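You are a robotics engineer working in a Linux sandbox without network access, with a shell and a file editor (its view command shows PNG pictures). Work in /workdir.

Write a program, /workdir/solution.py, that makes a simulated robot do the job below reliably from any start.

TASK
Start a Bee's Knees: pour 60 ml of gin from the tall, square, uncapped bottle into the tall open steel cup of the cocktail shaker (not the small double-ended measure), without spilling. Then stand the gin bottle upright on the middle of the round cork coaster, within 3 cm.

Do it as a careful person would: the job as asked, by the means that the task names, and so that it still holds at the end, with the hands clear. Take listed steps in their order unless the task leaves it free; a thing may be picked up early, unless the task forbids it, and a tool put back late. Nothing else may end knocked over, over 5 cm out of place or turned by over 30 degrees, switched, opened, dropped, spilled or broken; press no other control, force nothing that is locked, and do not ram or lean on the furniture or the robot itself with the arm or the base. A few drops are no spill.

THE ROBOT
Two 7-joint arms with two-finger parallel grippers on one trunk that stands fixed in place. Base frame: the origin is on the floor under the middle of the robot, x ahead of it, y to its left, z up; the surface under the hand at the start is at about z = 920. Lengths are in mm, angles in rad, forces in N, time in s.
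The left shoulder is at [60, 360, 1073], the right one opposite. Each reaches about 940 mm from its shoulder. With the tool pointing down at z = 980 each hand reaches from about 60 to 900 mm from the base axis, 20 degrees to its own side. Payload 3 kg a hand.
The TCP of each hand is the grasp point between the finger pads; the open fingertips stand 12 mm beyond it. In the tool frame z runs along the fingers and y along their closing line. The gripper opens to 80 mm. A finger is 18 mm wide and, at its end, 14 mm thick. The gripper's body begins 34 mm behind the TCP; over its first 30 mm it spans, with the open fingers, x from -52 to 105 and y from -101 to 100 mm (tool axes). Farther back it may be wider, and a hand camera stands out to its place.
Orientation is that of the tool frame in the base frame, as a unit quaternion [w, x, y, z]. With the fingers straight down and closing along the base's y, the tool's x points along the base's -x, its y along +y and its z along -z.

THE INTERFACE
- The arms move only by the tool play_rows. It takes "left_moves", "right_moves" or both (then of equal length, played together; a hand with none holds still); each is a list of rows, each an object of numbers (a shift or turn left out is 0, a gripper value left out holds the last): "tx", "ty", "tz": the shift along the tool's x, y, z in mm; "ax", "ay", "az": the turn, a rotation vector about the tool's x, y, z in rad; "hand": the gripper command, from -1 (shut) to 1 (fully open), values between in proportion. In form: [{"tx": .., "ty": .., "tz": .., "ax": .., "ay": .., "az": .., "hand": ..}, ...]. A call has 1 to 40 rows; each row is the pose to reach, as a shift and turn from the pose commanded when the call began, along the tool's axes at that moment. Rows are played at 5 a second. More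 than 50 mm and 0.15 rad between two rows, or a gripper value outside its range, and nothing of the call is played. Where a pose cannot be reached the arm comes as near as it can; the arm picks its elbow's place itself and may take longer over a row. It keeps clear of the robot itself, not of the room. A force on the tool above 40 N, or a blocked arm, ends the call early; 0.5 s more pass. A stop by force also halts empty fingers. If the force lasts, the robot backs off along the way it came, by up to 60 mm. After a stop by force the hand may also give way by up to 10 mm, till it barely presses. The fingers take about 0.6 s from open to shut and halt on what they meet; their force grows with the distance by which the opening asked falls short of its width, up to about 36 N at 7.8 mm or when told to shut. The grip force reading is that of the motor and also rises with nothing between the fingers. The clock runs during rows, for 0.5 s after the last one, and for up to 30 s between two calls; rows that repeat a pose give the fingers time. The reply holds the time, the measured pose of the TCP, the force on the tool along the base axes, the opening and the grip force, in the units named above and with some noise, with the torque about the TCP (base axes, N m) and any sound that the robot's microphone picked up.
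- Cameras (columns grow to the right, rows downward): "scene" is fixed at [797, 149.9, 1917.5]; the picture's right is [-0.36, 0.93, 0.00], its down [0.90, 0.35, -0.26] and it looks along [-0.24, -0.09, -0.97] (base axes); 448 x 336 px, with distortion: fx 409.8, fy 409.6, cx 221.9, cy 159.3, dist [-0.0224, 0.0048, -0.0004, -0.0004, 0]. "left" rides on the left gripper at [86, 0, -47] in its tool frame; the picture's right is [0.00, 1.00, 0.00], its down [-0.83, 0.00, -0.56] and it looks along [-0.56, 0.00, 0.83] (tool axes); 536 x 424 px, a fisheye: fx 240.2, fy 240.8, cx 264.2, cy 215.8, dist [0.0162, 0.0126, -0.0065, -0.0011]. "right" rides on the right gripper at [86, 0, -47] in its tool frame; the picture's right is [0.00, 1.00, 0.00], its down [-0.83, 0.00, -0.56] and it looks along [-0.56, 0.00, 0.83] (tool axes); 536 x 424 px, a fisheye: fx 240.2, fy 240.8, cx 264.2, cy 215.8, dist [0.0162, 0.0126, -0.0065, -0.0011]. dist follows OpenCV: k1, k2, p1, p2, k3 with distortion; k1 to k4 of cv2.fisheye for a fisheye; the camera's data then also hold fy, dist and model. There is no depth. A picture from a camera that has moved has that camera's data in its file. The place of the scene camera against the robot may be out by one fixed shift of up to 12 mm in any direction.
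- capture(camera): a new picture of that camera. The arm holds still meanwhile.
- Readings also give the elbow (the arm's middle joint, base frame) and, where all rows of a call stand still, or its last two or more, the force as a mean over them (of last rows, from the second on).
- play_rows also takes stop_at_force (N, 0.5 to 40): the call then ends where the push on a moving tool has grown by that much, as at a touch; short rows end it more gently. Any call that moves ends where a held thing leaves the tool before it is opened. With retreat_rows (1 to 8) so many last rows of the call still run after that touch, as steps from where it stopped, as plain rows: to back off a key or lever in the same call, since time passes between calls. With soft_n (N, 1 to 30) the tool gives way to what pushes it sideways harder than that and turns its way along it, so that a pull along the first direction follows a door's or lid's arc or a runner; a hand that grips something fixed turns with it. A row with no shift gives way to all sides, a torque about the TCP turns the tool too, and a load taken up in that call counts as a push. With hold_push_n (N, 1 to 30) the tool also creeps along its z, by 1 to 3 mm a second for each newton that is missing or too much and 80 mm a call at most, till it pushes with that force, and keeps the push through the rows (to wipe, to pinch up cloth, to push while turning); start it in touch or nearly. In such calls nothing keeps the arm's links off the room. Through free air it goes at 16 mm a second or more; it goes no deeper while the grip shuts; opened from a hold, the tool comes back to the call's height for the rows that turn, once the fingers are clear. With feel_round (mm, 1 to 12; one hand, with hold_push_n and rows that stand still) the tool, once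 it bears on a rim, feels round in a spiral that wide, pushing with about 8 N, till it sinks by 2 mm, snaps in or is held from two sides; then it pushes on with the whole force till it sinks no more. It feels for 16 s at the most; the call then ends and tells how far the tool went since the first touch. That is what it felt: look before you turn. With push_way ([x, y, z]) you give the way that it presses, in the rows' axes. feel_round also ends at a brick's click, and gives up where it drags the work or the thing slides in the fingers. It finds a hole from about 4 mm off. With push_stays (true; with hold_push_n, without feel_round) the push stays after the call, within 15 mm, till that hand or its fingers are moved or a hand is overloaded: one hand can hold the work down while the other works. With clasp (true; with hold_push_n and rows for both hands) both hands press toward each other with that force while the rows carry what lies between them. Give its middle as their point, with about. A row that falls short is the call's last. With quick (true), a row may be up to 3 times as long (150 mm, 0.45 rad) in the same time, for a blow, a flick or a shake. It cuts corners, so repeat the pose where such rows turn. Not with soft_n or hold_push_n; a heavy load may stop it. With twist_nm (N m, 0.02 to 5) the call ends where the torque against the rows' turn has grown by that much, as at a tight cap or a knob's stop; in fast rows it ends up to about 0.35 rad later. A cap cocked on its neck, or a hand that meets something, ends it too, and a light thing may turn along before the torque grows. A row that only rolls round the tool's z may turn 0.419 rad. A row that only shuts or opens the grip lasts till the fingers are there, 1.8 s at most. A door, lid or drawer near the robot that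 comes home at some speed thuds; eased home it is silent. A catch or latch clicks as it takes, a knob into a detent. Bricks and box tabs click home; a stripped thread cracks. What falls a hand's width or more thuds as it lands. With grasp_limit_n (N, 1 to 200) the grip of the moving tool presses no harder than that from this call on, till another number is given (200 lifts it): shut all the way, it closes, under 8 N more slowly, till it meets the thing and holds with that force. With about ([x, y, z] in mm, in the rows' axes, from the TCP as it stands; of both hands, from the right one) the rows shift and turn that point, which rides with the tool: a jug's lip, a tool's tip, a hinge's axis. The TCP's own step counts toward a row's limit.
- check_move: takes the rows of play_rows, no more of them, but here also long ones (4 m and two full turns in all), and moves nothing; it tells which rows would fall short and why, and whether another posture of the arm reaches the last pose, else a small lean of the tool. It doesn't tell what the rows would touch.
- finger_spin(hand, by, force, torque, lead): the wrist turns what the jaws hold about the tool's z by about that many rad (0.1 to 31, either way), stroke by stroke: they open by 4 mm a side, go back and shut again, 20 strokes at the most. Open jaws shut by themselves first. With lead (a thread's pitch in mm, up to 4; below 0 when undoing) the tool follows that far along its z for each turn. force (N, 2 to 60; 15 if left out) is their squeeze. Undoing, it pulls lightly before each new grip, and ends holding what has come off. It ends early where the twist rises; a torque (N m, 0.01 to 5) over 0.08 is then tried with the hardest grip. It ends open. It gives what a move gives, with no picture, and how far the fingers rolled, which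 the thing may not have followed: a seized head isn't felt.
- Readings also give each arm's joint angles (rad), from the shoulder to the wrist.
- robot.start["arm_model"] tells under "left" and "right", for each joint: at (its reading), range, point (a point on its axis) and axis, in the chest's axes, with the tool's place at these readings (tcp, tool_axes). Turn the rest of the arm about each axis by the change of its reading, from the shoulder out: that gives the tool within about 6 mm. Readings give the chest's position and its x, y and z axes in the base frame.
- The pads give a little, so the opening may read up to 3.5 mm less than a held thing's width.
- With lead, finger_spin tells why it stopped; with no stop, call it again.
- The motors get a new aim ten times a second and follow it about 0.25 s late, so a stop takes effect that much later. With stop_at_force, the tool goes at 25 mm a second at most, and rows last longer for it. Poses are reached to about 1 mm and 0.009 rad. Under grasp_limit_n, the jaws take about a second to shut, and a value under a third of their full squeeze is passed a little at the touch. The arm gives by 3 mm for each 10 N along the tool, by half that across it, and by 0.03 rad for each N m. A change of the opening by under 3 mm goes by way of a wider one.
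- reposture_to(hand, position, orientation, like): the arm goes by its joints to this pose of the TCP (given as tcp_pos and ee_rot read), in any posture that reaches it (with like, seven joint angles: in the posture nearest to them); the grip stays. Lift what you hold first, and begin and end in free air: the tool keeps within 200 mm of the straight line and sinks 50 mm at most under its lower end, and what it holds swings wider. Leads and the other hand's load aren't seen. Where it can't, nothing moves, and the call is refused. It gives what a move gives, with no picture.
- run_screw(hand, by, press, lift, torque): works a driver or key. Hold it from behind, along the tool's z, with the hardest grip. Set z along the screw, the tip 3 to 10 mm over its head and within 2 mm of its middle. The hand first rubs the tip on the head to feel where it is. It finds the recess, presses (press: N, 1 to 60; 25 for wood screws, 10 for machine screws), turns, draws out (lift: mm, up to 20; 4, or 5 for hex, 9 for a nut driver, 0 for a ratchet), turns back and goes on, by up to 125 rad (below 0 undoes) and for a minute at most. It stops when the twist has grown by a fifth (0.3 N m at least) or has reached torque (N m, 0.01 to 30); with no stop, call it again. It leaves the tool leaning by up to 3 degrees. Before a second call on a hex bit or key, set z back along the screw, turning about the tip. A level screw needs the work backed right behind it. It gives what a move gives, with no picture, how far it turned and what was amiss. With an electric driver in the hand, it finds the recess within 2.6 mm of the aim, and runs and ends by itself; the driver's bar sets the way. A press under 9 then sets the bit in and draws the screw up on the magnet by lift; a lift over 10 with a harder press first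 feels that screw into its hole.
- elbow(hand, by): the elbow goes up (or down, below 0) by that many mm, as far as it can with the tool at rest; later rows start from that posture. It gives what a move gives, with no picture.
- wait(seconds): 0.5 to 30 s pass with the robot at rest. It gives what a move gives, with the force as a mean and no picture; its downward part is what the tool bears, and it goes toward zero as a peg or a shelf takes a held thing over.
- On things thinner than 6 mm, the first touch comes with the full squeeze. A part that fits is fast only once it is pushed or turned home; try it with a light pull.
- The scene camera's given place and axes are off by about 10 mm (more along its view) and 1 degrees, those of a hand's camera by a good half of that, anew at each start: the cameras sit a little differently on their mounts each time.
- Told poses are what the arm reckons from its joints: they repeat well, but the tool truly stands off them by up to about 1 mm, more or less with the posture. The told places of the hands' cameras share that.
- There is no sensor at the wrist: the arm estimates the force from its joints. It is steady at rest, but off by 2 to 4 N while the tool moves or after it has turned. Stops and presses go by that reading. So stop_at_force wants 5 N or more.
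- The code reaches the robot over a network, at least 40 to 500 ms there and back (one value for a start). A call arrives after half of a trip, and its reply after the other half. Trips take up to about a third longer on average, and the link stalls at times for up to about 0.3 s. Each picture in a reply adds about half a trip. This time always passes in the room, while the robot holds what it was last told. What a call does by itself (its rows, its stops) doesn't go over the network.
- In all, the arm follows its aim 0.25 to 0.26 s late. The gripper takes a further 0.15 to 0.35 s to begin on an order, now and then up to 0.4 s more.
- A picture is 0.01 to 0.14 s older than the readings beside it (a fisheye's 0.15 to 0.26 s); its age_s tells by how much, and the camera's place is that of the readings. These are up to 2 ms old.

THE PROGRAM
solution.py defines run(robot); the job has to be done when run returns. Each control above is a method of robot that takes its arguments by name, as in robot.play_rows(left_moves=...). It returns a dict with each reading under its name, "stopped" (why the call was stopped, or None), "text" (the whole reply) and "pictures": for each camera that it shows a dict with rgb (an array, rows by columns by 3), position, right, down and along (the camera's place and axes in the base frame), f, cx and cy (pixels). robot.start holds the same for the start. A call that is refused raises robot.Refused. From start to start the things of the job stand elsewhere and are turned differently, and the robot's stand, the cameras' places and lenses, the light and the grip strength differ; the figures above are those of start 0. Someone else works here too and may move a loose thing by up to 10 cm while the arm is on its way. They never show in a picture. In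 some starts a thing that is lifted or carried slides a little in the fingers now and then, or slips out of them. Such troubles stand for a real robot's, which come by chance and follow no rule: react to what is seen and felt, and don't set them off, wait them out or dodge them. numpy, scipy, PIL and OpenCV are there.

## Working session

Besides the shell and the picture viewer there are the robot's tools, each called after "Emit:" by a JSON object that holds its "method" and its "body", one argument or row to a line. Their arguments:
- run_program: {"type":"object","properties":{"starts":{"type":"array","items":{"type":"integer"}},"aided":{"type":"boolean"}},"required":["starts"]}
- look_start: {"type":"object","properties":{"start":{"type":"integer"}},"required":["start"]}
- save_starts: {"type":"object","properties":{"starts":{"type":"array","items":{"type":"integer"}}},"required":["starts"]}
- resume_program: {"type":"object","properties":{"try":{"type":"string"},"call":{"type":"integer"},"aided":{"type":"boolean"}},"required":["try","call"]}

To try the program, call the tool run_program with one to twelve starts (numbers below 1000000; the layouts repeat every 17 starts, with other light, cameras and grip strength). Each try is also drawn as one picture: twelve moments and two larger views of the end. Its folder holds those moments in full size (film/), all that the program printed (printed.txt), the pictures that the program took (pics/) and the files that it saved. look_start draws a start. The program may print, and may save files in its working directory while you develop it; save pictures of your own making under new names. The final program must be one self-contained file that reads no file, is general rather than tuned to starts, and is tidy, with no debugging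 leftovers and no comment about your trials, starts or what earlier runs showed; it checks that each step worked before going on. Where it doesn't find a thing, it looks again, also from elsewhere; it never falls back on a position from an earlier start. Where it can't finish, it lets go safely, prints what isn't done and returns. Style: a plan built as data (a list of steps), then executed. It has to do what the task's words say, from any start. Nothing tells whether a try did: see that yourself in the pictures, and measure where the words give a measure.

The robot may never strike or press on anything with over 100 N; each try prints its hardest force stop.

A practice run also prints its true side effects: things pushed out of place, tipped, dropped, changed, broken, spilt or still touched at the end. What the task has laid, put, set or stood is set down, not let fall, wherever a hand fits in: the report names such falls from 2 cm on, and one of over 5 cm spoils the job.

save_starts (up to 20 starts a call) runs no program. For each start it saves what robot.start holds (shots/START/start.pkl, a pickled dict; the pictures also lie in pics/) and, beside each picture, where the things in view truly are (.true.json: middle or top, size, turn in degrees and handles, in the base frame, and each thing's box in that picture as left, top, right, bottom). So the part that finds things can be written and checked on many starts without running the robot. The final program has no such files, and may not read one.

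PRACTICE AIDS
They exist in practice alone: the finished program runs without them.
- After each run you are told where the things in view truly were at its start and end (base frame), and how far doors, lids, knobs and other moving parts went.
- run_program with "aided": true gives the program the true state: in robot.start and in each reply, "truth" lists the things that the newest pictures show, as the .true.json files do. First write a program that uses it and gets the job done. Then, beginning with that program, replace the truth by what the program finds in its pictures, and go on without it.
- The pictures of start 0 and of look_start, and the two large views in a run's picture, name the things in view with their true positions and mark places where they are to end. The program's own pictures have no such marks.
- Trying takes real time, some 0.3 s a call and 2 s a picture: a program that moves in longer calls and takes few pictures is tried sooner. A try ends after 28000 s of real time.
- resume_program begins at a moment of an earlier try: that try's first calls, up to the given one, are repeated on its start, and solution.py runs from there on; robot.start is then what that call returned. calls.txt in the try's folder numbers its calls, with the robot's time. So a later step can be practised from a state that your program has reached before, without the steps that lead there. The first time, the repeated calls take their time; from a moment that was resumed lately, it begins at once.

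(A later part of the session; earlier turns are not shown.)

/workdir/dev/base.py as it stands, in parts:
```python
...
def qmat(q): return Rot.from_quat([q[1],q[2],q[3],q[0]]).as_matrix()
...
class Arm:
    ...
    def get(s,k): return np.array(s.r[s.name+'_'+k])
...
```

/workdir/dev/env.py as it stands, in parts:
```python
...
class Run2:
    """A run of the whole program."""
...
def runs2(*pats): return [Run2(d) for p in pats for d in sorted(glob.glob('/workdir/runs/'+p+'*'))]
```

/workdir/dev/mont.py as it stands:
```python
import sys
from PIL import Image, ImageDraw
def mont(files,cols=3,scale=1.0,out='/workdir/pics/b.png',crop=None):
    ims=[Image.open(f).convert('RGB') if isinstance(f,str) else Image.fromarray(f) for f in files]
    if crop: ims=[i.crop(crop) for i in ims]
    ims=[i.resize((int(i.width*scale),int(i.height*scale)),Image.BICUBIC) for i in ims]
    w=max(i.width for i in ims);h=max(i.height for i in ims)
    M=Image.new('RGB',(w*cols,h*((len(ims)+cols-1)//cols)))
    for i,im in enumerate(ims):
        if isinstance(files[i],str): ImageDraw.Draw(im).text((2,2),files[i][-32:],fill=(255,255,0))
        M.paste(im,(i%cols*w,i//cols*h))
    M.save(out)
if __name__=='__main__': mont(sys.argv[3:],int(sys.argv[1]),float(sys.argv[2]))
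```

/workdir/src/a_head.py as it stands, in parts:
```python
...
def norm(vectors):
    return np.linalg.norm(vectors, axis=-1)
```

Emit:
{"method": "run_program", "body": {
  "starts": [51,38,40,53,59,61,66,67,52,64],
  "aided": true
}}

```text
start 51: the program ran to its end; ended at 451 s after 261 calls; force stops 0; side effects: none; picture: runs/015_start51/film.png
truly, at the start (base frame, mm): gin bottle middle [808.0, 172.0, 1072.0], turned 30.0 degrees; cocktail shaker middle [654.0, 225.0, 995.0], turned -29.0 degrees; coaster middle [714.0, -38.0, 923.0], turned 74.0 degrees; cocktail glass middle [506.0, -106.0, 979.0], turned -90.0 degrees; coupe glass middle [435.0, -205.0, 979.0], turned -90.0 degrees; lemon middle [561.0, -345.0, 951.0]
truly, at the end (base frame, mm): gin bottle middle [714.0, -42.0, 1078.0], turned 96.0 degrees; cocktail shaker middle [654.0, 225.0, 995.0], turned -29.0 degrees; coaster middle [714.0, -38.0, 923.0], turned 74.0 degrees
truly, parts that move: empty swing-top bottle stopper turns from 0 (shut) to 180 (open) degrees: -0 at the start, -0 to -0 on the way, -0 at the end
260 Done: 72 ml poured, and the bottle stands 1 mm from the coaster's middle.

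start 38: the program ran to its end; ended at 1366 s after 705 calls; force stops 0; side effects: none; picture: runs/015_start38/film.png
truly, at the start (base frame, mm): gin bottle middle [631.0, -184.0, 1072.0], turned 101.0 degrees; cocktail shaker middle [463.0, -323.0, 995.0], turned -4.0 degrees; coaster middle [355.0, 318.0, 923.0], turned -142.0 degrees; ice cube middle [643.0, -500.0, 986.0], turned 129.0 degrees; ice cube middle [618.0, -516.0, 986.0], turned 55.0 degrees; shaker lid middle [647.0, -360.0, 956.0], turned 90.0 degrees; ice cube middle [642.0, -532.0, 986.0], turned 157.0 degrees; ice cube middle [684.0, -534.0, 984.0], turned -175.0 degrees; ice cube middle [672.0, -518.0, 961.0], turned -59.0 degrees; ice cube middle [656.0, -579.0, 986.0], turned -92.0 degrees; ice cube middle [611.0, -552.0, 961.0], turned -93.0 degrees; ice cube middle [705.0, -518.0, 962.0], turned -87.0 degrees; ice cube middle [636.0, -561.0, 961.0], turned -7.0 degrees; ice cube middle [663.0, -553.0, 961.0], turned -102.0 degrees; ice cube middle [690.0, -566.0, 976.0], turned -130.0 degrees; jigger middle [785.0, -385.0, 978.0], turned 90.0 degrees
truly, at the end (base frame, mm): gin bottle middle [358.0, 315.0, 1078.0], turned 156.0 degrees; cocktail shaker middle [463.0, -323.0, 995.0], turned -4.0 degrees; coaster middle [355.0, 318.0, 923.0], turned -142.0 degrees
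truly, parts that move: empty swing-top bottle stopper turns from 0 (shut) to 180 (open) degrees: -0 at the start, -0 to -0 on the way, -0 at the end; empty swing-top bottle bail turns from 0 (shut) to 170 (open) degrees: -0 at the start, -0 to -0 on the way, -0 at the end; middle bar drawer slides from 0 (shut) to 320 (open) mm: 0 at the start, 0 to 0 on the way, 0 at the end; empty swing-top bottle lever turns from 0 (shut) to 135 (open) degrees: -0 at the start, -0 to -0 on the way, -0 at the end
113 Could not pour the gin into the shaker's cup: the right hand did not arrive: stopped in row 4 (right hand): the force on the tool changed by as much as was asked; the commanded pose now lies on the row's line, as far along as the tool got.
207 Could not pour the gin into the shaker's cup: the shaker's cup is no longer seen.
297 Could not pour the gin into the shaker's cup: the shaker's cup is no longer seen.
391 Could not pour the gin into the shaker's cup: the shaker's cup is no longer seen.
498 Could not pour the gin into the shaker's cup: the shaker's cup is no longer seen.
591 Could not pour the gin into the shaker's cup: the shaker's cup is no longer seen.
705 Done: 62 ml poured, and the bottle stands 0 mm from the coaster's middle.

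start 40: the program ran to its end; ended at 477 s after 233 calls; force stops 0; side effects: none; picture: runs/015_start40/film.png
truly, at the start (base frame, mm): gin bottle middle [407.0, -65.0, 1072.0], turned 111.0 degrees; cocktail shaker middle [872.0, 201.0, 995.0], turned -9.0 degrees; coaster middle [873.0, -207.0, 923.0], turned 159.0 degrees; jigger middle [515.0, 285.0, 978.0], turned -90.0 degrees; cocktail glass middle [456.0, -206.0, 979.0], turned -90.0 degrees; coupe glass middle [385.0, -305.0, 979.0], turned -90.0 degrees; shaker lid middle [653.0, 260.0, 956.0], turned -90.0 degrees
truly, at the end (base frame, mm): gin bottle middle [873.0, -207.0, 1078.0], turned 139.0 degrees; cocktail shaker middle [872.0, 201.0, 995.0], turned -9.0 degrees; coaster middle [873.0, -207.0, 923.0], turned 159.0 degrees
truly, parts that move: empty swing-top bottle stopper turns from 0 (shut) to 180 (open) degrees: -0 at the start, -0 to -0 on the way, -0 at the end
137 Could not stand the bottle on the coaster: the coaster is no longer seen.
233 Done: 59 ml poured, and the bottle stands 1 mm from the coaster's middle.

start 53: the program ran to its end; ended at 327 s after 193 calls; force stops 0; side effects: none; picture: runs/015_start53/film.png
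truly, at the start (base frame, mm): gin bottle middle [674.0, -171.0, 1072.0], turned -143.0 degrees; cocktail shaker middle [823.0, 151.0, 995.0], turned -171.0 degrees; coaster middle [932.0, -249.0, 923.0], turned -101.0 degrees; coupe glass middle [435.0, -305.0, 979.0], turned -90.0 degrees; cocktail glass middle [506.0, -206.0, 979.0], turned -90.0 degrees; lemon middle [561.0, -445.0, 951.0]; lemon twist middle [360.0, -452.0, 932.0], turned -90.0 degrees; lemon twist middle [376.0, -467.0, 932.0], turned -90.0 degrees; jigger middle [565.0, 285.0, 978.0], turned -90.0 degrees; garnish dish middle [375.0, -460.0, 929.0], turned -90.0 degrees; lemon twist middle [344.0, -464.0, 932.0], turned -79.0 degrees; lemon middle [584.0, -494.0, 953.0]; lemon dish middle [570.0, -470.0, 939.0], turned -90.0 degrees
truly, at the end (base frame, mm): gin bottle middle [931.0, -250.0, 1078.0], turned -113.0 degrees; cocktail shaker middle [823.0, 151.0, 995.0], turned -171.0 degrees; coaster middle [932.0, -249.0, 923.0], turned -101.0 degrees
193 Done: 64 ml poured, and the bottle stands 0 mm from the coaster's middle.

start 59: the program ran to its end; ended at 832 s after 464 calls; force stops 1, the hardest at 40 N; side effects: none; picture: runs/015_start59/film.png
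truly, at the start (base frame, mm): gin bottle middle [837.0, -160.0, 1072.0], turned 149.0 degrees; cocktail shaker middle [671.0, -201.0, 995.0], turned 31.0 degrees; coaster middle [600.0, 251.0, 923.0], turned -131.0 degrees
truly, at the end (base frame, mm): gin bottle middle [787.0, -163.0, 1072.0], turned 108.0 degrees; cocktail shaker middle [671.0, -201.0, 995.0], turned 31.0 degrees; coaster middle [600.0, 251.0, 923.0], turned -131.0 degrees
truly, parts that move: honey syrup bottle lever turns from 0 (shut) to 135 (open) degrees: 25 at the start, 25 to 25 on the way, 25 at the end; honey syrup bottle stopper turns from 0 (shut) to 180 (open) degrees: -63.8 at the start, -63.8 to -63.8 on the way, -63.8 at the end; middle bar drawer slides from 0 (shut) to 320 (open) mm: 0 at the start, 0 to 0 on the way, 0 at the end
120 Could not pour the gin into the shaker's cup: the left hand did not arrive: stopped in row 5 (left hand): the force on the tool passed its limit at 40 N (the readings are from after the stop); the commanded pose is now the measured one.
261 Could not pour the gin into the shaker's cup: the left hand did not arrive: stopped in row 12 (left hand): the force on the tool changed by as much as was asked; the commanded pose now lies on the row's line, as far along as the tool got.
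307 Could not take the bottle: no hand can take the bottle as it stands.
346 Could not take the bottle: no hand can take the bottle as it stands.
384 Could not take the bottle: no hand can take the bottle as it stands.
422 Could not take the bottle: no hand can take the bottle as it stands.
460 Could not take the bottle: no hand can take the bottle as it stands.
462 Not done, with 0 ml poured: take the bottle; pour the gin into the shaker's cup; change the grip if the coaster needs another; stand the bottle on the coaster; see that it stands there

start 61: the program ran to its end; ended at 475 s after 236 calls; force stops 0; side effects: none; picture: runs/015_start61/film.png
truly, at the start (base frame, mm): gin bottle middle [518.0, -24.0, 1072.0], turned -104.0 degrees; cocktail shaker middle [976.0, 237.0, 995.0], turned -173.0 degrees; coaster middle [746.0, -190.0, 923.0], turned -63.0 degrees; jigger middle [615.0, 285.0, 978.0], turned -90.0 degrees; coupe glass middle [485.0, -305.0, 979.0], turned -90.0 degrees; cocktail strainer middle [476.0, 430.0, 925.0], turned 110.0 degrees; cocktail glass middle [556.0, -206.0, 979.0], turned -90.0 degrees; shaker lid middle [753.0, 260.0, 956.0], turned -90.0 degrees; ice cube middle [717.0, 434.0, 984.0], turned 5.0 degrees; ice cube middle [695.0, 418.0, 962.0], turned 93.0 degrees; ice cube middle [757.0, 400.0, 986.0], turned -51.0 degrees
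truly, at the end (base frame, mm): gin bottle middle [745.0, -180.0, 1078.0], turned -72.0 degrees; cocktail shaker middle [976.0, 237.0, 995.0], turned -173.0 degrees; coaster middle [746.0, -190.0, 923.0], turned -63.0 degrees
198 Could not see that it stands there: the bottle is no longer where it stood.
236 Done: 62 ml poured, and the bottle stands 9 mm from the coaster's middle.

start 66: the program ran to its end; ended at 305 s after 199 calls; force stops 0; side effects: none; picture: runs/015_start66/film.png
truly, at the start (base frame, mm): gin bottle middle [888.0, -10.0, 1072.0], turned 114.0 degrees; cocktail shaker middle [717.0, -222.0, 995.0], turned 28.0 degrees; coaster middle [488.0, 162.0, 923.0], turned -137.0 degrees; gin bottle cap middle [770.0, 260.0, 929.0], turned 90.0 degrees
truly, at the end (base frame, mm): gin bottle middle [486.0, 162.0, 1078.0], turned 148.0 degrees; cocktail shaker middle [717.0, -222.0, 995.0], turned 28.0 degrees; coaster middle [488.0, 162.0, 923.0], turned -137.0 degrees
truly, parts that move: empty swing-top bottle stopper turns from 0 (shut) to 180 (open) degrees: -0 at the start, -0 to -0 on the way, -0 at the end; empty swing-top bottle bail turns from 0 (shut) to 170 (open) degrees: -0 at the start, -0 to -0 on the way, -0 at the end; empty swing-top bottle lever turns from 0 (shut) to 135 (open) degrees: -0 at the start, -0 to -0 on the way, -0 at the end; middle bar drawer slides from 0 (shut) to 320 (open) mm: 0 at the start, 0 to 0 on the way, 0 at the end
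199 Done: 58 ml poured, and the bottle stands 1 mm from the coaster's middle.

start 67: the program ran to its end; ended at 891 s after 516 calls; force stops 0; side effects: gin bottle is still touched; picture: runs/015_start67/film.png
truly, at the start (base frame, mm): gin bottle middle [719.0, -88.0, 1072.0], turned -8.0 degrees; cocktail shaker middle [847.0, 188.0, 995.0], turned 154.0 degrees; coaster middle [717.0, -219.0, 923.0], turned 112.0 degrees; jigger middle [565.0, 285.0, 978.0], turned -90.0 degrees; cocktail glass middle [506.0, -206.0, 979.0], turned -90.0 degrees; coupe glass middle [435.0, -305.0, 979.0], turned -90.0 degrees
truly, at the end (base frame, mm): gin bottle middle [562.0, -29.0, 1183.0], turned -48.0 degrees; cocktail shaker middle [847.0, 188.0, 995.0], turned 154.0 degrees; coaster middle [717.0, -219.0, 923.0], turned 112.0 degrees; cocktail glass middle [506.0, -206.0, 979.0], turned -90.0 degrees; coupe glass middle [435.0, -305.0, 979.0], turned -90.0 degrees; jigger middle [565.0, 285.0, 978.0], turned -90.0 degrees; shaker lid middle [703.0, 260.0, 956.0], turned -90.0 degrees
truly, parts that move: empty swing-top bottle stopper turns from 0 (shut) to 180 (open) degrees: -0 at the start, -0 to -0 on the way, -0 at the end; empty swing-top bottle bail turns from 0 (shut) to 170 (open) degrees: -0 at the start, -0 to -0 on the way, -0 at the end
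127 Could not pour the gin into the shaker's cup: the right hand did not arrive: stopped in row 4 (right hand): the force on the tool changed by as much as was asked; the commanded pose now lies on the row's line, as far along as the tool got.
173 Could not look over the bar: the shaker's cup was not found.
211 Could not look over the bar: the shaker's cup was not found.
276 Could not pour the gin into the shaker's cup: the right hand did not arrive: stopped in row 7 (right hand): the force on the tool changed by as much as was asked; the commanded pose now lies on the row's line, as far along as the tool got.
323 Could not look over the bar: the shaker's cup was not found.
361 Could not look over the bar: the shaker's cup was not found.
510 Could not stand the bottle on the coaster: the coaster is no longer seen.
516 Could not clear the hand: the right hand did not arrive: stopped in row 6 (right hand): the force on the tool changed by as much as was asked; the commanded pose now lies on the row's line, as far along as the tool got.
516 Not done, with 64 ml poured: stand the bottle on the coaster; see that it stands there

start 52: the program ran to its end; ended at 220 s after 138 calls; force stops 0; side effects: none; picture: runs/015_start52/film.png
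truly, at the start (base frame, mm): gin bottle middle [368.0, -12.0, 1072.0], turned -17.0 degrees; cocktail shaker middle [314.0, -133.0, 995.0], turned -142.0 degrees; coaster middle [479.0, 136.0, 923.0], turned -116.0 degrees; shaker lid middle [547.0, -260.0, 956.0], turned 90.0 degrees; ice cube middle [543.0, -400.0, 986.0], turned 129.0 degrees; ice cube middle [518.0, -416.0, 986.0], turned 55.0 degrees; jigger middle [685.0, -285.0, 978.0], turned 90.0 degrees; ice cube middle [542.0, -432.0, 986.0], turned 157.0 degrees; ice cube middle [584.0, -434.0, 984.0], turned -175.0 degrees; ice cube middle [572.0, -418.0, 961.0], turned -59.0 degrees; ice cube middle [605.0, -418.0, 962.0], turned -87.0 degrees; ice cube middle [556.0, -479.0, 986.0], turned -92.0 degrees; ice cube middle [511.0, -452.0, 961.0], turned -93.0 degrees; ice cube middle [590.0, -466.0, 976.0], turned -130.0 degrees; ice cube middle [563.0, -453.0, 961.0], turned -102.0 degrees; ice cube middle [594.0, -407.0, 936.0], turned -107.0 degrees
truly, at the end (base frame, mm): gin bottle middle [479.0, 137.0, 1078.0], turned -7.0 degrees; cocktail shaker middle [314.0, -133.0, 995.0], turned -142.0 degrees; coaster middle [479.0, 136.0, 923.0], turned -116.0 degrees
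truly, parts that move: empty swing-top bottle stopper turns from 0 (shut) to 180 (open) degrees: -0 at the start, -0 to -0 on the way, -0 at the end; empty swing-top bottle bail turns from 0 (shut) to 170 (open) degrees: -0 at the start, -0 to -0 on the way, -0 at the end; empty swing-top bottle lever turns from 0 (shut) to 135 (open) degrees: -0 at the start, -0 to -0 on the way, -0 at the end; middle bar drawer slides from 0 (shut) to 320 (open) mm: 0 at the start, 0 to 0 on the way, 0 at the end
138 Done: 64 ml poured, and the bottle stands 1 mm from the coaster's middle.

start 64: the program ran to its end; ended at 210 s after 132 calls; force stops 0; side effects: none; picture: runs/015_start64/film.png
truly, at the start (base frame, mm): gin bottle middle [498.0, -148.0, 1072.0], turned -101.0 degrees; cocktail shaker middle [469.0, 92.0, 995.0], turned -89.0 degrees; coaster middle [235.0, 146.0, 923.0], turned -121.0 degrees
truly, at the end (base frame, mm): gin bottle middle [237.0, 146.0, 1078.0], turned -54.0 degrees; cocktail shaker middle [469.0, 92.0, 995.0], turned -89.0 degrees; coaster middle [235.0, 146.0, 923.0], turned -121.0 degrees
truly, parts that move: honey syrup bottle lever turns from 0 (shut) to 135 (open) degrees: 25 at the start, 25 to 25 on the way, 25 at the end
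131 Done: 60 ml poured, and the bottle stands 0 mm from the coaster's middle.
```

```bash
cd /workdir; cat > dev/lg2.py <<'E'
from env import *
r=Run2(sys.argv[1]); h=sys.argv[2]
for span in sys.argv[3:]:
    a,b=map(int,span.split('-'))
    for i in range(a,b+1):
        n,kw,R=r.log[i]
        if h+'_tcp_pos' in R:
            t=np.array(R[h+'_tcp_pos']); M=qmat(R[h+'_ee_rot'])
            print(i,n[:6],'%.0f'%R['time'],t.round(),'hd%.0f tl%.0f'%(np.degrees(np.arctan2(M[1,2],M[0,2])),np.degrees(np.arccos(min(1,M[2,0])))),'F',np.round(R[h+'_force']),R[h+'_width'],np.round(R[h+'_joint angles'],2),'STOP' if R.get('stopped') else '')
        for l in r.lines:
            if int(l[0])==i: print('     ',l[2],l[3][:100].strip() if len(l)>3 else '')
E
cd dev; python lg2.py 015_start38 right 107-113; python lg2.py 015_start67 right 121-127 274-276 512-516; python lg2.py 015_start59 left 114-122 255-262
```

```text
107 wait 190 [ 573. -208. 1106.] hd-48 tl0 F [ -0.  -1. -12.] 74.8 [ 0.5   0.04  0.18  2.33 -1.61  1.54 -0.78] 
      SEAT [-157.9    0.    10.8] 0.19 74.8 26.1 true [-163.6     0.21    9.36]
109 play_r 193 [ 572. -208. 1092.] hd-48 tl0 F [ -0.  -0. -15.] 74.8 [ 0.5   0.06  0.18  2.33 -1.61  1.54 -0.75] 
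110 play_r 195 [ 573. -208. 1084.] hd-48 tl0 F [  0.   1. -10.] 74.8 [ 0.5   0.08  0.18  2.33 -1.62  1.55 -0.73] STOP
      TOUCH 6.5
111 play_r 196 [ 572. -207. 1084.] hd-48 tl0 F [ -0.   1. -10.] 74.8 [ 0.5   0.08  0.18  2.33 -1.62  1.55 -0.73] STOP
      TOUCH 6.4
112 play_r 198 [ 572. -207. 1084.] hd-48 tl0 F [ 0.  0. -1.] 79.9 [ 0.5   0.08  0.18  2.33 -1.62  1.55 -0.73] 
113 play_r 199 [ 573. -208. 1072.] hd-48 tl0 F [-1.  2.  1.] 79.9 [ 0.5   0.11  0.18  2.33 -1.62  1.55 -0.7 ] STOP
      Could not pour the gin into the shaker's cup: the right hand did not arrive: stopped in row 4 (right hand)
121 wait 223 [ 641.  -46. 1260.] hd-36 tl0 F [  0.   0. -12.] 74.9 [ 0.19  0.21  0.66  1.81 -1.73  1.53 -1.17] 
      AGAIN shaker's cup [ 1.5 -0.5] 0.18
125 wait 225 [ 641.  -46. 1260.] hd-36 tl0 F [  0.   1. -12.] 74.9 [ 0.19  0.21  0.66  1.81 -1.73  1.53 -1.17] 
      SEAT [-143.2    0.2   10.2] 0.3 74.9 44.3 true [-143.53   -0.24    8.73]
127 play_r 230 [ 689.    6. 1215.] hd-36 tl0 F [  1.  -1. -15.] 74.9 [ 0.32  0.5   0.62  1.55 -1.85  1.63 -1.19] STOP
      Could not pour the gin into the shaker's cup: the right hand did not arrive: stopped in row 4 (right hand)
274 wait 481 [ 641.  -47. 1260.] hd-36 tl0 F [ -1.  -1. -14.] 75.2 [ 0.21  0.21  0.64  1.81 -1.72  1.52 -1.17] 
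      SEAT [-138.3    0.3    9.5] 0.3 75.2 43.7 true [-139.69   -0.32    9.13]
276 play_r 488 [ 720.   35. 1175.] hd-36 tl0 F [  1.   1. -14.] 74.9 [ 0.41  0.67  0.56  1.38 -1.91  1.63 -1.2 ] STOP
      Could not pour the gin into the shaker's cup: the right hand did not arrive: stopped in row 7 (right hand)
512 play_r 871 [ 641. -252. 1260.] hd-72 tl0 F [  1.  -0. -14.] 74.5 [ 0.67  0.17 -0.12  1.8  -1.45  1.78 -1.16] 
513 repost 885 [ 554.  -30. 1260.] hd-48 tl0 F [ -0.   2. -14.] 74.5 [ 1.    0.18 -0.03  1.8  -1.48  1.79 -1.16] 
514 wait 887 [ 554.  -30. 1260.] hd-48 tl0 F [ -0.   2. -14.] 74.5 [ 1.    0.18 -0.03  1.8  -1.48  1.79 -1.16] 
      SEAT [-159.3    0.1   11.4] 0.24 74.5 43.2 true [-159.73    0.09    8.2 ]
516 play_r 891 [ 556.  -22. 1194.] hd-48 tl0 F [  0.  -0. -14.] 74.5 [ 0.98  0.25 -0.02  1.84 -1.44  1.77 -1.03] STOP
      Could not clear the hand: the right hand did not arrive: stopped in row 6 (right hand): the force on the t
      Not done, with 64 ml poured: stand the bottle on the coaster; see that it stands there
114 play_r 207 [ 816. -100. 1060.] hd-70 tl0 F [-2.  1. -0.] 80.0 [ 0.52  0.91 -0.15  1.12  2.07  0.93  1.  ] 
115 play_r 210 [ 835. -153. 1060.] hd-70 tl0 F [ 1. -0.  0.] 80.0 [ 0.56  1.21 -0.18  0.63  2.    0.81  1.21] 
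116 play_r 212 [ 835. -153. 1059.] hd-70 tl0 F [-0. -1.  0.] 74.9 [ 0.56  1.21 -0.18  0.63  2.    0.81  1.21] 
117 play_r 215 [ 835. -154. 1079.] hd-70 tl0 F [  2.  -1. -15.] 74.9 [ 0.57  1.19 -0.18  0.61  1.97  0.8   1.25] 
118 wait 216 [ 836. -154. 1079.] hd-70 tl0 F [  2.  -1. -14.] 74.9 [ 0.57  1.19 -0.18  0.61  1.97  0.8   1.25] 
      SEAT [-138.1    0.3    9.4] 0.26 74.9 27.7 true [-139.57    0.58    8.99]
120 play_r 218 [ 827. -152. 1128.] hd-70 tl1 F [-3. -3.  1.] 80.0 [ 0.58  1.04 -0.16  0.76  1.96  0.79  1.24] STOP
      Could not pour the gin into the shaker's cup: the left hand did not arrive: stopped in row 5 (left hand):
121 play_r 219 [ 827. -150. 1126.] hd-70 tl0 F [-2. -3.  2.] 78.4 [ 0.58  1.05 -0.17  0.76  1.95  0.79  1.25] 
122 play_r 220 [ 827. -150. 1119.] hd-70 tl0 F [-2. -0. -1.] 78.4 [ 0.57  1.05 -0.16  0.77  1.95  0.79  1.24] STOP
      TOUCH 61.3
255 wait 459 [ 675.  -73. 1260.] hd-72 tl0 F [ -1.   0. -13.] 74.6 [ 1.09  0.3  -0.69  1.7   2.04  0.96  1.13] 
      AGAIN shaker's cup [0. 0.] 0.29
259 wait 462 [ 675.  -73. 1260.] hd-72 tl0 F [ -1.   0. -13.] 74.6 [ 1.09  0.3  -0.69  1.7   2.04  0.96  1.13] 
      SEAT [-189.9    0.3    9.4] 0.23 74.6 27.6 true [-190.91   -0.54   10.21]
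261 play_r 471 [ 784. -153. 1122.] hd-72 tl0 F [ 0.  0. -8.] 74.2 [ 0.83  0.89 -0.53  1.13  2.25  0.97  1.15] STOP
      Could not pour the gin into the shaker's cup: the left hand did not arrive: stopped in row 12 (left hand):
262 play_r 472 [ 784. -153. 1122.] hd-72 tl0 F [-0.  0. -9.] 74.2 [ 0.83  0.89 -0.53  1.13  2.25  0.97  1.15] 
```

View /workdir/runs/015_start59/film.png

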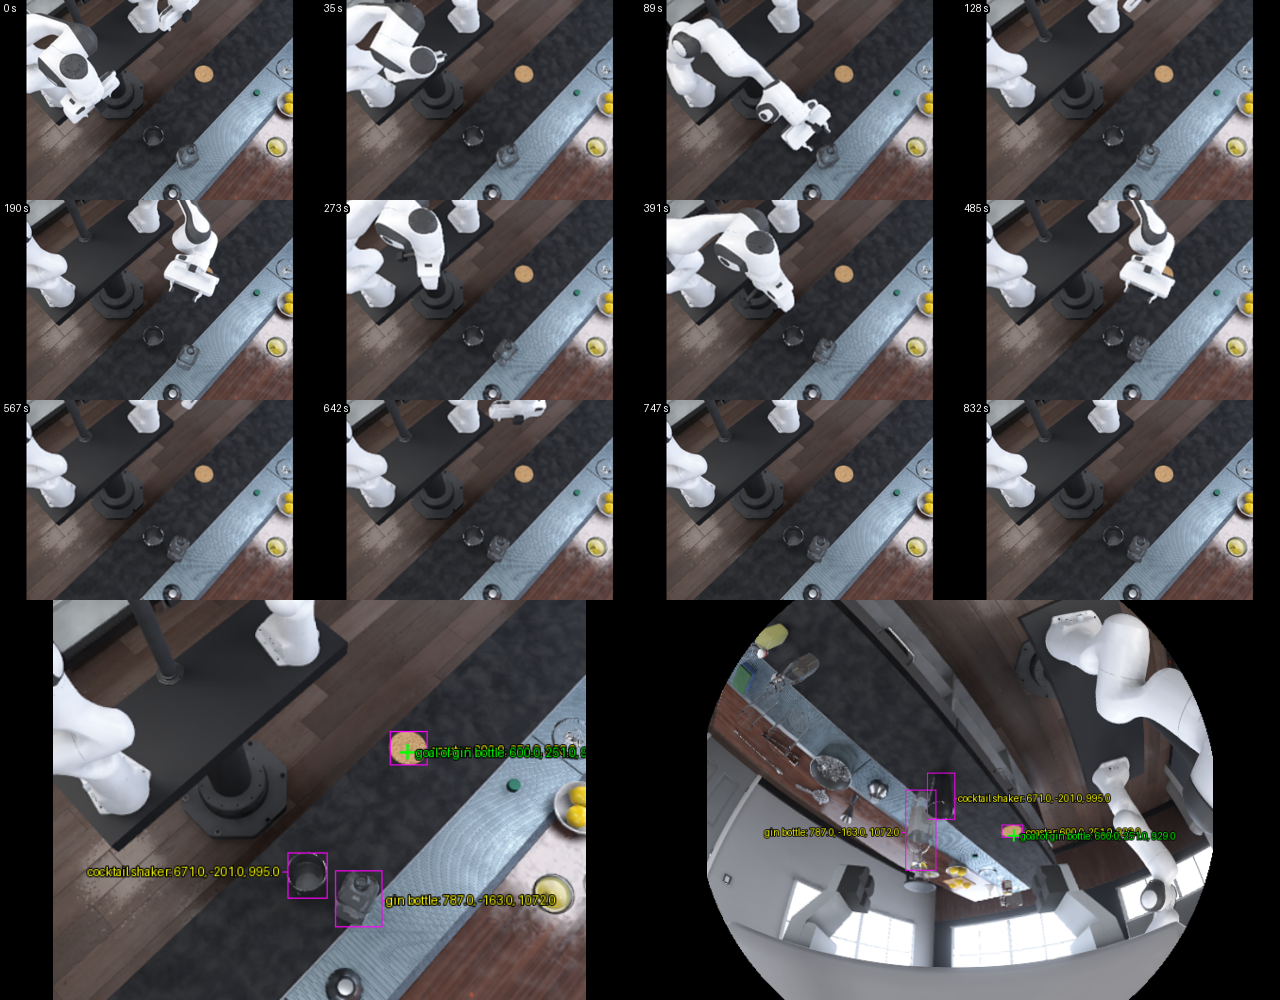

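```bash
cd /workdir/dev; cat > sl2.py <<'E'
from env import *
for r in runs2(*sys.argv[1:]):
    o=[]; last=None; T={}; t0=0; Rr={}
    for i,(n,kw,R) in enumerate(r.log):
        Rr={**Rr,**R}; new={t['name']:t for t in R.get('truth') or []}
        for h in ('left','right'):
            m=kw.get(h+'_moves')
            if m and m[0].get('hand')==-1: H=h; last=None; t0=R['time']; o.append('\n  [%d shut F%.0f w%.0f]'%(i,R[h+'_grip_force'],R[h+'_width']))
            if m and m[0].get('hand')==1: t0=0
        if t0 and 'gin bottle' in new:
            t=np.array(Rr[H+'_tcp_pos']); M=qmat(Rr[H+'_ee_rot']); s=(np.array(new['gin bottle']['centre'])-t)@M-[152,0,0]
            if last is None: last=s; o.append('g%.0f'%-s[0])
            if norm(s-last)>2.5: o.append('%d:%s+%.0fs z%.0f g%.0f,%.0f,%.0f w%.1f;'%(i,n[:4],Rr['time']-t0,t[2]-920,-s[0],s[1],s[2],Rr[H+'_width'])); last=s
    print(r.name,*o)
E
python sl2.py 014_start63 015; python - <<'E'
from env import *
r=Run2('015_start59')
for i in range(117,128):
    n,kw,R=r.log[i]; print(i,n,R.get('time'),R.get('left_tcp_pos'),R.get('left_width'),R.get('left_grip_force'),[t['centre'] for t in R.get('truth') or [] if t['name']=='gin bottle'])
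print(r.log[120][2]['text'][:700])
E
```

```text
014_start63 
  [53 shut F38 w75] g141 
  [163 shut F38 w75] g139
015_start38 
  [54 shut F27 w75] g140 58:play+7s z340 g143,1,9 w74.8; 67:repo+23s z185 g148,0,9 w74.8; 77:play+38s z185 g151,0,9 w75.1; 98:repo+68s z186 g159,-0,9 w75.1; 103:repo+76s z186 g164,0,9 w74.8; 
  [169 shut F27 w75] g140 170:play+2s z156 g152,0,9 w74.8; 
  [176 shut F27 w75] g140 177:play+2s z162 g162,-0,7 w74.8; 
  [183 shut F27 w75] g140 
  [273 shut F27 w75] g140 299:repo+52s z340 g145,-0,10 w74.8; 
  [366 shut F26 w75] g140 370:play+7s z340 g146,-0,9 w74.8; 
  [460 shut F27 w75] g140 461:play+2s z158 g158,-0,7 w74.8; 
  [467 shut F27 w75] g140 468:play+2s z156 g151,0,6 w74.8; 
  [474 shut F26 w75] g140 479:repo+9s z340 g144,-1,5 w74.8; 
  [567 shut F26 w75] g141 571:play+7s z340 g146,-0,8 w74.8; 572:repo+9s z340 g150,-0,9 w74.5; 591:repo+36s z340 g158,0,9 w74.5; 593:repo+54s z340 g165,0,8 w74.8; 
  [660 shut F27 w75] g140 661:play+2s z157 g142,0,9 w74.8; 672:play+22s z184 g147,-0,9 w74.8;
015_start40 
  [53 shut F24 w75] g140 76:repo+44s z185 g147,0,10 w75.1; 103:repo+90s z185 g150,1,11 w74.9; 118:play+118s z174 g158,-0,10 w74.9; 139:play+154s z340 g165,-0,10 w74.6; 140:repo+168s z340 g171,0,9 w74.6; 
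  [204 shut F24 w75] g141
015_start51 
  [53 shut F21 w31] g260 55:play+6s z280 g264,-0,53 w30.4; 
  [116 shut F20 w75] g141 117:play+2s z161 g161,0,8 w74.9; 
  [123 shut F21 w75] g140 127:play+8s z341 g147,0,7 w74.9; 140:wait+30s z186 g150,-0,8 w74.9; 145:repo+38s z187 g155,0,8 w76.3; 153:repo+48s z186 g158,-0,7 w74.9; 
  [160 shut F21 w75] g141 174:repo+19s z186 g144,0,6 w75.2; 175:play+22s z186 g149,0,7 w75.9; 185:repo+36s z186 g152,-0,6 w75.2; 
  [200 shut F21 w75] g140 237:repo+54s z340 g150,0,9 w74.9; 244:play+67s z174 g156,0,8 w74.9;
015_start52 
  [56 shut F30 w75] g140
015_start53 
  [54 shut F43 w31] g260 
  [115 shut F43 w75] g141
015_start59 
  [53 shut F28 w30] g260 
  [116 shut F28 w75] g139 120:play+6s z208 g208,3,7 w80.0; 121:play+7s z206 g206,2,9 w78.4; 122:play+8s z199 g199,3,10 w78.4; 123:play+9s z196 g196,3,9 w78.4; 124:play+10s z194 g194,3,10 w78.4; 
  [185 shut F29 w31] g260 187:play+4s z282 g267,1,50 w30.1; 
  [249 shut F28 w75] g140 253:play+8s z339 g191,-0,10 w74.6; 261:play+22s z202 g202,-0,11 w74.2;
015_start61 
  [53 shut F27 w31] g259 
  [119 shut F28 w75] g140 124:repo+11s z339 g143,-1,10 w74.9; 152:repo+62s z186 g150,0,11 w75.1; 172:wait+96s z186 g152,-1,10 w74.9; 175:repo+104s z340 g164,-1,10 w74.6; 176:repo+106s z340 g167,-1,10 w74.6;
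015_start64 
  [54 shut F22 w75] g140 89:repo+50s z185 g143,-0,8 w75.1;
015_start66 
  [52 shut F33 w31] g259 
  [113 shut F33 w75] g140
015_start67 
  [55 shut F44 w30] g260 
  [115 shut F44 w75] g139 119:play+7s z341 g144,-0,9 w74.9; 127:play+17s z295 g147,0,9 w74.9; 
  [264 shut F44 w75] g139 276:play+20s z255 g146,0,10 w74.9; 
  [414 shut F44 w75] g140 415:play+2s z157 g157,0,7 w74.9; 
  [421 shut F44 w75] g140 422:play+2s z160 g160,-0,7 w74.9; 
  [428 shut F44 w75] g140 441:repo+24s z186 g147,-0,8 w74.9; 462:play+52s z186 g150,-0,8 w74.9; 472:repo+65s z186 g153,0,8 w74.9; 473:play+67s z186 g157,0,8 w74.5; 483:play+80s z339 g159,-0,8 w74.5; 516:play+141s z274 g162,0,9 w74.5;
117 play_rows 214.8 [835.4, -154.5, 1078.7] 74.9 28.4 [[838.0, -163.0, 1091.0]]
118 wait 216.2 [835.5, -154.3, 1078.6] 74.9 27.7 [[838.0, -163.0, 1091.0]]
119 capture None None None None [[838.0, -163.0, 1091.0]]
120 play_rows 218.2 [826.6, -151.5, 1127.8] 80.0 0.1 [[826.0, -160.0, 1072.0]]
121 play_rows 219.1 [827.0, -150.5, 1125.6] 78.4 1.1 [[828.0, -160.0, 1072.0]]
122 play_rows 220.3 [827.3, -150.0, 1119.4] 78.4 0.6 [[828.0, -160.0, 1072.0]]
123 play_rows 221.7 [826.4, -150.5, 1116.4] 78.4 1.5 [[827.0, -160.0, 1072.0]]
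124 play_rows 222.9 [827.1, -149.8, 1113.5] 78.4 1.4 [[828.0, -160.0, 1072.0]]
125 play_rows 224.2 [826.6, -150.3, 1113.0] 78.4 0.9 [[828.0, -160.0, 1072.0]]
126 play_rows 225.4 [826.8, -150.3, 1113.2] 78.4 1.6 [[828.0, -160.0, 1072.0]]
127 play_rows 226.7 [826.8, -150.3, 1113.2] 78.4 1.1 [[828.0, -160.0, 1072.0]]
time: 218.2
left_tcp_pos: [826.6, -151.5, 1127.8]
left_ee_rot: [0.409, 0.578, -0.401, 0.581]
left_force: [-3.1, -3.3, 0.7]
left_ft_torque: [-0.19, -0.01, 0.13]
left_width: 80.0
left_grip_force: 0.1
left_joint angles: [0.576, 1.045, -0.162, 0.761, 1.962, 0.789, 1.244]
left_elbow: [330.8, 200.0, 1160.9]
right_tcp_pos: [370.4, -546.7, 1492.4]
right_ee_rot: [0.11, -0.463, 0.878, 0.051]
right_force: [0.2, -0.2, -2.3]
right_ft_torque: [0.02, -0.02, -0.11]
right_width: 79.7
right_grip_force: 0.1
right_joint angles: [-0.41, -0.232, -0.222, 1.173, 0.234, 2.176, -1.459]
right_elbow: [57.9, -378.9, 1399.0]
left joints allow a turn about the tool's z of: [4.887, -0.698]
chest position: [0.0, 0.1, 1073.1
```

```bash
cd /workdir/dev; python - <<'E'
from env import *
r=Run2('015_start38')
for i in range(109,118):
    n,kw,R=r.log[i]; M=qmat(R['right_ee_rot']); print(i,n,R.get('time'),R.get('right_tcp_pos'),R.get('right_width'),R['right_force'],round(np.degrees(np.arctan2(M[1,2],M[0,2])),1),[((t['centre']-np.array(R['right_tcp_pos']))@M,t['yaw']) for t in R.get('truth') or [] if t['name']=='gin bottle'])
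print(r.log[113][1]['right_moves'][-1])
E
cd ..; grep "SEAT\|READ\|LEVEL\|RIM" runs/015_start51/notes.txt | cut -c1-100; grep -h "LEVEL" runs/015_start{38,40,52,53,61,64,66,67}/notes.txt | cut -d' ' -f4- | tr '\n' '|' | sed 's/|\(18[0-9.]* 0.0\)/\n\1/g'
```

```text
109 play_rows 192.7 [572.4, -207.8, 1091.8] 74.8 [-0.5, -0.2, -14.9] -48.1 [(array([-11.8 ,  -0.77,   9.02]), 132.0)]
110 play_rows 194.8 [572.7, -207.5, 1084.4] 74.8 [0.4, 0.6, -9.7] -48.2 [(array([-11.39,  -0.38,   9.06]), 132.0)]
111 play_rows 196.2 [572.4, -207.3, 1084.3] 74.8 [-0.4, 0.6, -9.7] -47.9 [(array([-11.3 ,   0.34,   8.73]), 132.0)]
112 play_rows 197.8 [572.4, -207.4, 1084.4] 79.9 [0.3, 0.5, -1.0] -48.1 [(array([-12.4 ,   0.47,   4.42]), 132.0)]
113 play_rows 199.4 [573.2, -208.0, 1072.1] 79.9 [-0.8, 1.9, 1.3] -48.1 [(array([-0.1 ,  0.67,  3.43]), 132.0)]
114 play_rows 200.7 [573.3, -207.9, 1072.0] 79.9 [-0.6, 1.5, 1.1] -47.9 [(array([-0.  ,  0.82,  3.44]), 132.0)]
115 play_rows 203.1 [532.3, -163.4, 1072.4] 79.9 [-0.5, -1.0, -0.3] -48.2 [(array([-0.48, -0.15, 63.94]), 132.0)]
116 play_rows 206.2 [533.1, -164.1, 1289.4] 79.9 [0.8, -0.4, -0.1] -48.2 [(array([-217.32,   -0.14,   63.17]), 132.0)]
117 reposture_to 208.6 [475.8, -479.3, 1361.3] 79.9 [-0.5, 0.5, 0.7] -115.1 [(array([-390.26,   10.29,  114.5 ]), 132.0)]
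{'tx': -24.40000000000009, 'ty': -0.08586097178043915, 'tz': 1.7255878058841951, 'ax': 0.0009874877053219226, 'ay': 2.2907770288803644e-18, 'az': -5.145169447680337e-18}
119 230s SEAT [-160.7   -0.1    8.5] 0.3 74.9 21.1 true [-161.13    0.25    8.25]
126 240s SEAT [-139.6   -0.2    8. ] 0.28 74.9 21.0 true [-139.8    -0.28    6.88]
134 251s SEAT [-146.9    0.2    8.4] 0.29 74.9 20.6 true [-147.29   -0.58    7.06]
144 271s SEAT [-147.     0.2    8.6] 0.24 74.9 21.0 true [-150.8     0.22    7.21]
144 271s READ 182.1 0.18 0.07
144 271s LEVEL 183.0 0.0 0 79.2
144 271s RIM [ 1.5 -0.5] 0.57
155 287s SEAT [-156.8    0.9    7.9] 0.15 74.9 20.7 true [-158.1    -0.58    7.09]
163 303s SEAT [-140.2    0.3    7.5] 0.29 74.9 21.6 true [-140.88   -0.08    6.26]
173 314s SEAT [-140.3    0.2    7.6] 0.28 74.9 20.9 true [-140.7    -0.24    6.33]
173 314s READ 183.0 0.19 0.05
173 314s LEVEL 185.8 -13.3 [83.43  6.  ] 79.8
173 314s RIM [ 1.5 -0.5] 0.57
184 330s SEAT [-145.9    1.4    6.8] 0.15 74.9 21.0 true [-150.4    -0.36    6.71]
184 330s READ 175.3 0.17 0.05
184 330s LEVEL 178.1 23.28 [84.2  6. ] 80.09
184 330s RIM [ 2. -1.] 0.57
195 347s SEAT [-151.2    1.     7.3] 0.24 74.9 20.9 true [-151.9     0.49    6.57]
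203 363s SEAT [-139.7    0.3    9.7] 0.29 74.9 20.8 true [-140.55   -0.4     9.07]
213 375s SEAT [-139.8    0.1    9.8] 0.3 74.9 21.2 true [-140.5    -0.58    8.54]
213 375s READ 172.2 0.27 0.06
213 375s LEVEL 173.9 43.23 [83.91  6.  ] 80.27
213 375s RIM [ 1.5 -0.5] 0.56
224 391s SEAT [-140.9    0.5    9.7] 0.28 74.9 21.2 true [-141.59   -0.12    8.47]
224 391s READ 170.1 0.27 0.09
224 391s LEVEL 171.7 53.68 [83.55  6.  ] 80.4
224 391s RIM [ 1.5 -0.5] 0.56
235 407s SEAT [-141.2    0.4    9.8] 0.28 74.9 20.7 true [-142.41   -0.04    8.4 ]
235 407s READ 166.4 0.28 0.09
235 407s LEVEL 167.8 72.2 [83.61  4.  ] 79.3
243 418s SEAT [-150.1    0.1   10.1] 0.31 74.9 20.9 true [-150.37   -0.06    8.95]
186.1 0.0 0 79.2|177.7 39.9 [83.43  6.  ] 79.03|175.6 49.88 [82.42  6.  ] 79.32|173.1 61.75 [82.53  5.  ] 79.04
185.2 0.0 0 79.2|181.4 18.05 [83.43  6.  ] 79.8|174.3 51.78 [83.73  6.  ] 79.43|172.8 58.9 [82.8  4. ] 79.47
185.7 0.0 0 79.2|178.0 36.58 [83.43  6.  ] 79.17|174.3 54.15 [82.66  6.  ] 79.07|172.3 63.65 [82.56  3.  ] 78.6
187.0 0.0 0 79.2|179.0 38.0 [83.43  6.  ] 79.11|175.7 53.68 [82.56  6.  ] 79.07|173.6 63.65 [82.28  4.  ] 78.68
186.1 0.0 0 79.2|178.2 37.53 [83.43  6.  ] 79.13|178.1 38.0 [82.59  6.  ] 79.73|173.1 61.75 [83.18  6.  ] 79.22
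184.2 0.0 0 79.2|179.3 23.28 [83.43  6.  ] 79.8|173.9 48.93 [83.62  6.  ] 79.67|171.5 60.33 [82.93  5.  ] 79.47
182.8 0.0 0 79.2|173.9 42.28 [83.43  6.  ] 78.93|170.9 56.53 [82.24  6.  ] 78.83|170.5 58.43 [82.33  2.  ] 79.26
186.8 0.0 0 79.2|177.8 42.75 [83.43  6.  ] 78.91|175.1 55.58 [82.2  6. ] 78.88|173.4 63.65 [82.09  3.  ] 78.37|
```

```bash
cd /workdir; for s in 38 40 51 52 53 61 64 66 67; do echo -n "$s: "; grep -h "AGAIN\|RIM\|INSPECT" runs/015_start$s/notes.txt | cut -d' ' -f1,3- | sed "s/shaker's //; s/AGAIN/A/; s/coaster/co/; s/  */ /g" | tr '\n' '|' | cut -c1-700; echo; done; grep -h "SEE" runs/015_start*/notes.txt | awk '{print $4":"$NF}' | tr '\n' ' '; cd dev; python lg2.py 015_start61 left 183-198
```

```text
38: 63 A cup [-2.5 -6.5] 0.16|75 RIM [ 0. -1.] 0.52|86 RIM [ 2.5 -3. ] 0.52|97 RIM [ 2. -4.] 0.53|192 A cup [-0.5 8.5] 0.2|207 A2 cup [122. 0.5] 0.09|282 A cup [-20. 83.] 0.15|297 A2 cup [ 2. -3.] 0.12|375 A cup [-22.5 81.5] 0.17|391 A2 cup [-21.5 86.5] 0.11|483 A cup [-18. 78.5] 0.13|498 A2 cup [ 0.5 -1. ] 0.11|576 A cup [-21.5 83. ] 0.17|591 A2 cup [-19. 86.] 0.08|669 A cup [ 1.5 -5.5] 0.17|687 A co [ 0. -0.5] 0.7|694 A co [0. 1.5] 0.42|705 INSPECT [ 0.45 -1.04] 0.43|

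40: 63 A cup [ 2.5 -1. ] 0.23|75 RIM [-2.5 -2.5] 0.47|86 RIM [-2. -3.] 0.5|97 RIM [-2.5 -3. ] 0.49|115 A co [-1. 2.5] 0.69|122 A co [-5. 7.5] 0.44|137 A2 co [0.5 3. ] 0.16|213 A co [-1. 1.5] 0.67|220 A co [-1.5 1. ] 0.57|233 INSPECT [-2.3 0.6] 0.48|

51: 132 A cup [1. 0.] 0.33|144 RIM [ 1.5 -0.5] 0.57|173 RIM [ 1.5 -0.5] 0.57|184 RIM [ 2. -1.] 0.57|213 RIM [ 1.5 -0.5] 0.56|224 RIM [ 1.5 -0.5] 0.56|241 A co [-0.5 0. ] 0.67|248 A co [ 0.5 -0.5] 0.55|260 INSPECT [-0.99 -0.7 ] 0.32|

52: 68 A cup [0. 1.] 0.22|80 RIM [-2. -3.] 0.59|91 RIM [-2. -3.] 0.6|102 RIM [-2. -2.5] 0.59|120 A co [0.5 1. ] 0.6|127 A co [-0.5 0. ] 0.56|138 INSPECT [-0.33 0.55] 0.35|

53: 124 A cup [-1. -3.5] 0.27|136 RIM [ 4. -3.] 0.52|147 RIM [ 1.5 -2.5] 0.51|158 RIM [ 3.5 -3. ] 0.51|175 A co [0. 0.] 0.68|182 A co [-4.5 2. ] 0.44|193 INSPECT [-0.96 0.33] 0.44|

61: 128 A cup [5.5 1.5] 0.23|140 RIM [-1.5 -3.5] 0.29|151 RIM [ 0.5 -6.5] 0.32|162 RIM [ 1. -2.] 0.42|180 A co [1. 0.5] 0.59|187 A co [0.5 0. ] 0.29|

64: 63 A cup [ 0. -2.5] 0.31|75 RIM [0. 1.] 0.66|86 RIM [-0.5 0.5] 0.58|97 RIM [-0.5 1. ] 0.61|114 A co [0. 0.] 0.69|121 A co [0.5 0.5] 0.66|131 INSPECT [-0.28 -0.18] 0.38|

66: 122 A cup [0. 0.5] 0.36|134 RIM [ -8. -23.5] 0.23|138 A cup [0.5 0.5] 0.34|149 RIM [ 4. -2.] 0.24|160 RIM [-59. 54.5] 0.25|164 A cup [0. 0.] 0.33|181 A co [0. 0.] 0.68|188 A co [ 0. -1.] 0.54|199 INSPECT [ 0.02 -1.18] 0.44|

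67: 124 A cup [ 1.5 -0.5] 0.18|273 A cup [-2. -1.5] 0.23|437 A cup [-0.5 -0.5] 0.21|449 RIM [-2. -3.] 0.52|460 RIM [-1.5 -3. ] 0.53|471 RIM [-1.5 -3. ] 0.53|488 A co [-1. 0.] 0.62|495 A co [ 23.5 115. ] 0.19|510 A2 co [ 24.5 123. ] 0.09|

3:0.13 1:0.12 1:0.21 3:0.13 1:0.2 1:0.22 3:0.19 1:0.24 1:0.27 3:0.18 1:0.21 1:0.27 3:0.23 1:0.25 1:0.26 3:0.22 1:0.25 1:0.25 3:0.23 1:0.24 1:0.25 3:0.24 3:0.12 1:0.28 1:0.23 3:0.23 1:0.26 1:0.26 3:0.27 3:0.23 1:0.14 1:0.19 3:0.27 1:0.29 1:0.29 3:0.24 3:0.2 1:0.27 1:0.33 3:0.18 3:0.16 1:0.11 1:0.14 3:0.16 1:0.21 1:0.23 3:0.22 3:0.16 1:0.18 1:0.22 3:0.19 1:0.21 1:0.25 3:0.19 1:0.19 1:0.17 3:0.16 1:0.24 1:0.28 3:0.19 1:0.15 1:0.19 3:0.18 1:0.25 1:0.25 3:0.22 3:0.13 1:0.2 1:0.21 3:0.28 3:0.22 1:0.17 1:0.17 3:0.21 1:0.25 1:0.26 3:0.28 3:0.18 1:0.12 1:0.16 3:0.21 1:0.22 1:0.22 3:0.23 1:0.2 1:0.21 3:0.22 1:0.18 1:0.22 183 play_r 383 [ 742. -176. 1112.] hd-72 tl0 F [ -0.   0. -14.] 74.6 [0.   1.01 1.03 1.23 1.4  0.36 0.87] 
184 wait 384 [ 743. -176. 1112.] hd-72 tl0 F [ -1.   2. -12.] 74.6 [0.   1.01 1.03 1.22 1.39 0.36 0.87] 
      AGAIN coaster [0.5 0. ] 0.29
188 play_r 390 [ 743. -177. 1094.] hd-72 tl0 F [ -0.  -1. -10.] 74.6 [0.   1.04 1.04 1.23 1.41 0.36 0.82] STOP
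      TOUCH 0.2
189 play_r 392 [ 743. -177. 1094.] hd-72 tl0 F [ 2. -2. -1.] 79.9 [0.   1.04 1.04 1.22 1.41 0.36 0.82] 
190 play_r 396 [ 724. -122. 1094.] hd-72 tl0 F [ 2. -1.  2.] 79.9 [-0.21  0.96  1.12  1.47  1.52  0.39  0.7 ] 
191 play_r 399 [ 652.  -87. 1290.] hd-72 tl0 F [ 1. -2. -2.] 79.9 [-0.51  0.51  1.35  1.67  1.56  0.39  1.03] 
192 repost 402 [ 707.  115. 1359.] hd-77 tl95 F [ 6. -2.  1.] 79.9 [-0.46  0.21  0.7   1.48  1.04  1.11  0.03] 
193 repost 404 [ 555.  420. 1445.] hd-59 tl117 F [ 5. -1.  0.] 79.9 [-0.46 -0.09  0.12  1.27  0.51  1.82 -0.97] 
194 repost 406 [ 369.  547. 1493.] hd-53 tl104 F [ 5. -0. -0.] 79.9 [-0.44 -0.23 -0.2   1.17  0.24  2.18 -1.46] 
195 wait 408 [ 370.  548. 1493.] hd-53 tl104 F [ 6. -3. -2.] 79.9 [-0.44 -0.23 -0.21  1.17  0.24  2.18 -1.46] 
      SEE 3 [-1.  9.  0.] 0.22
      Could not see that it stands there: the bottle is no longer where it stood.
```

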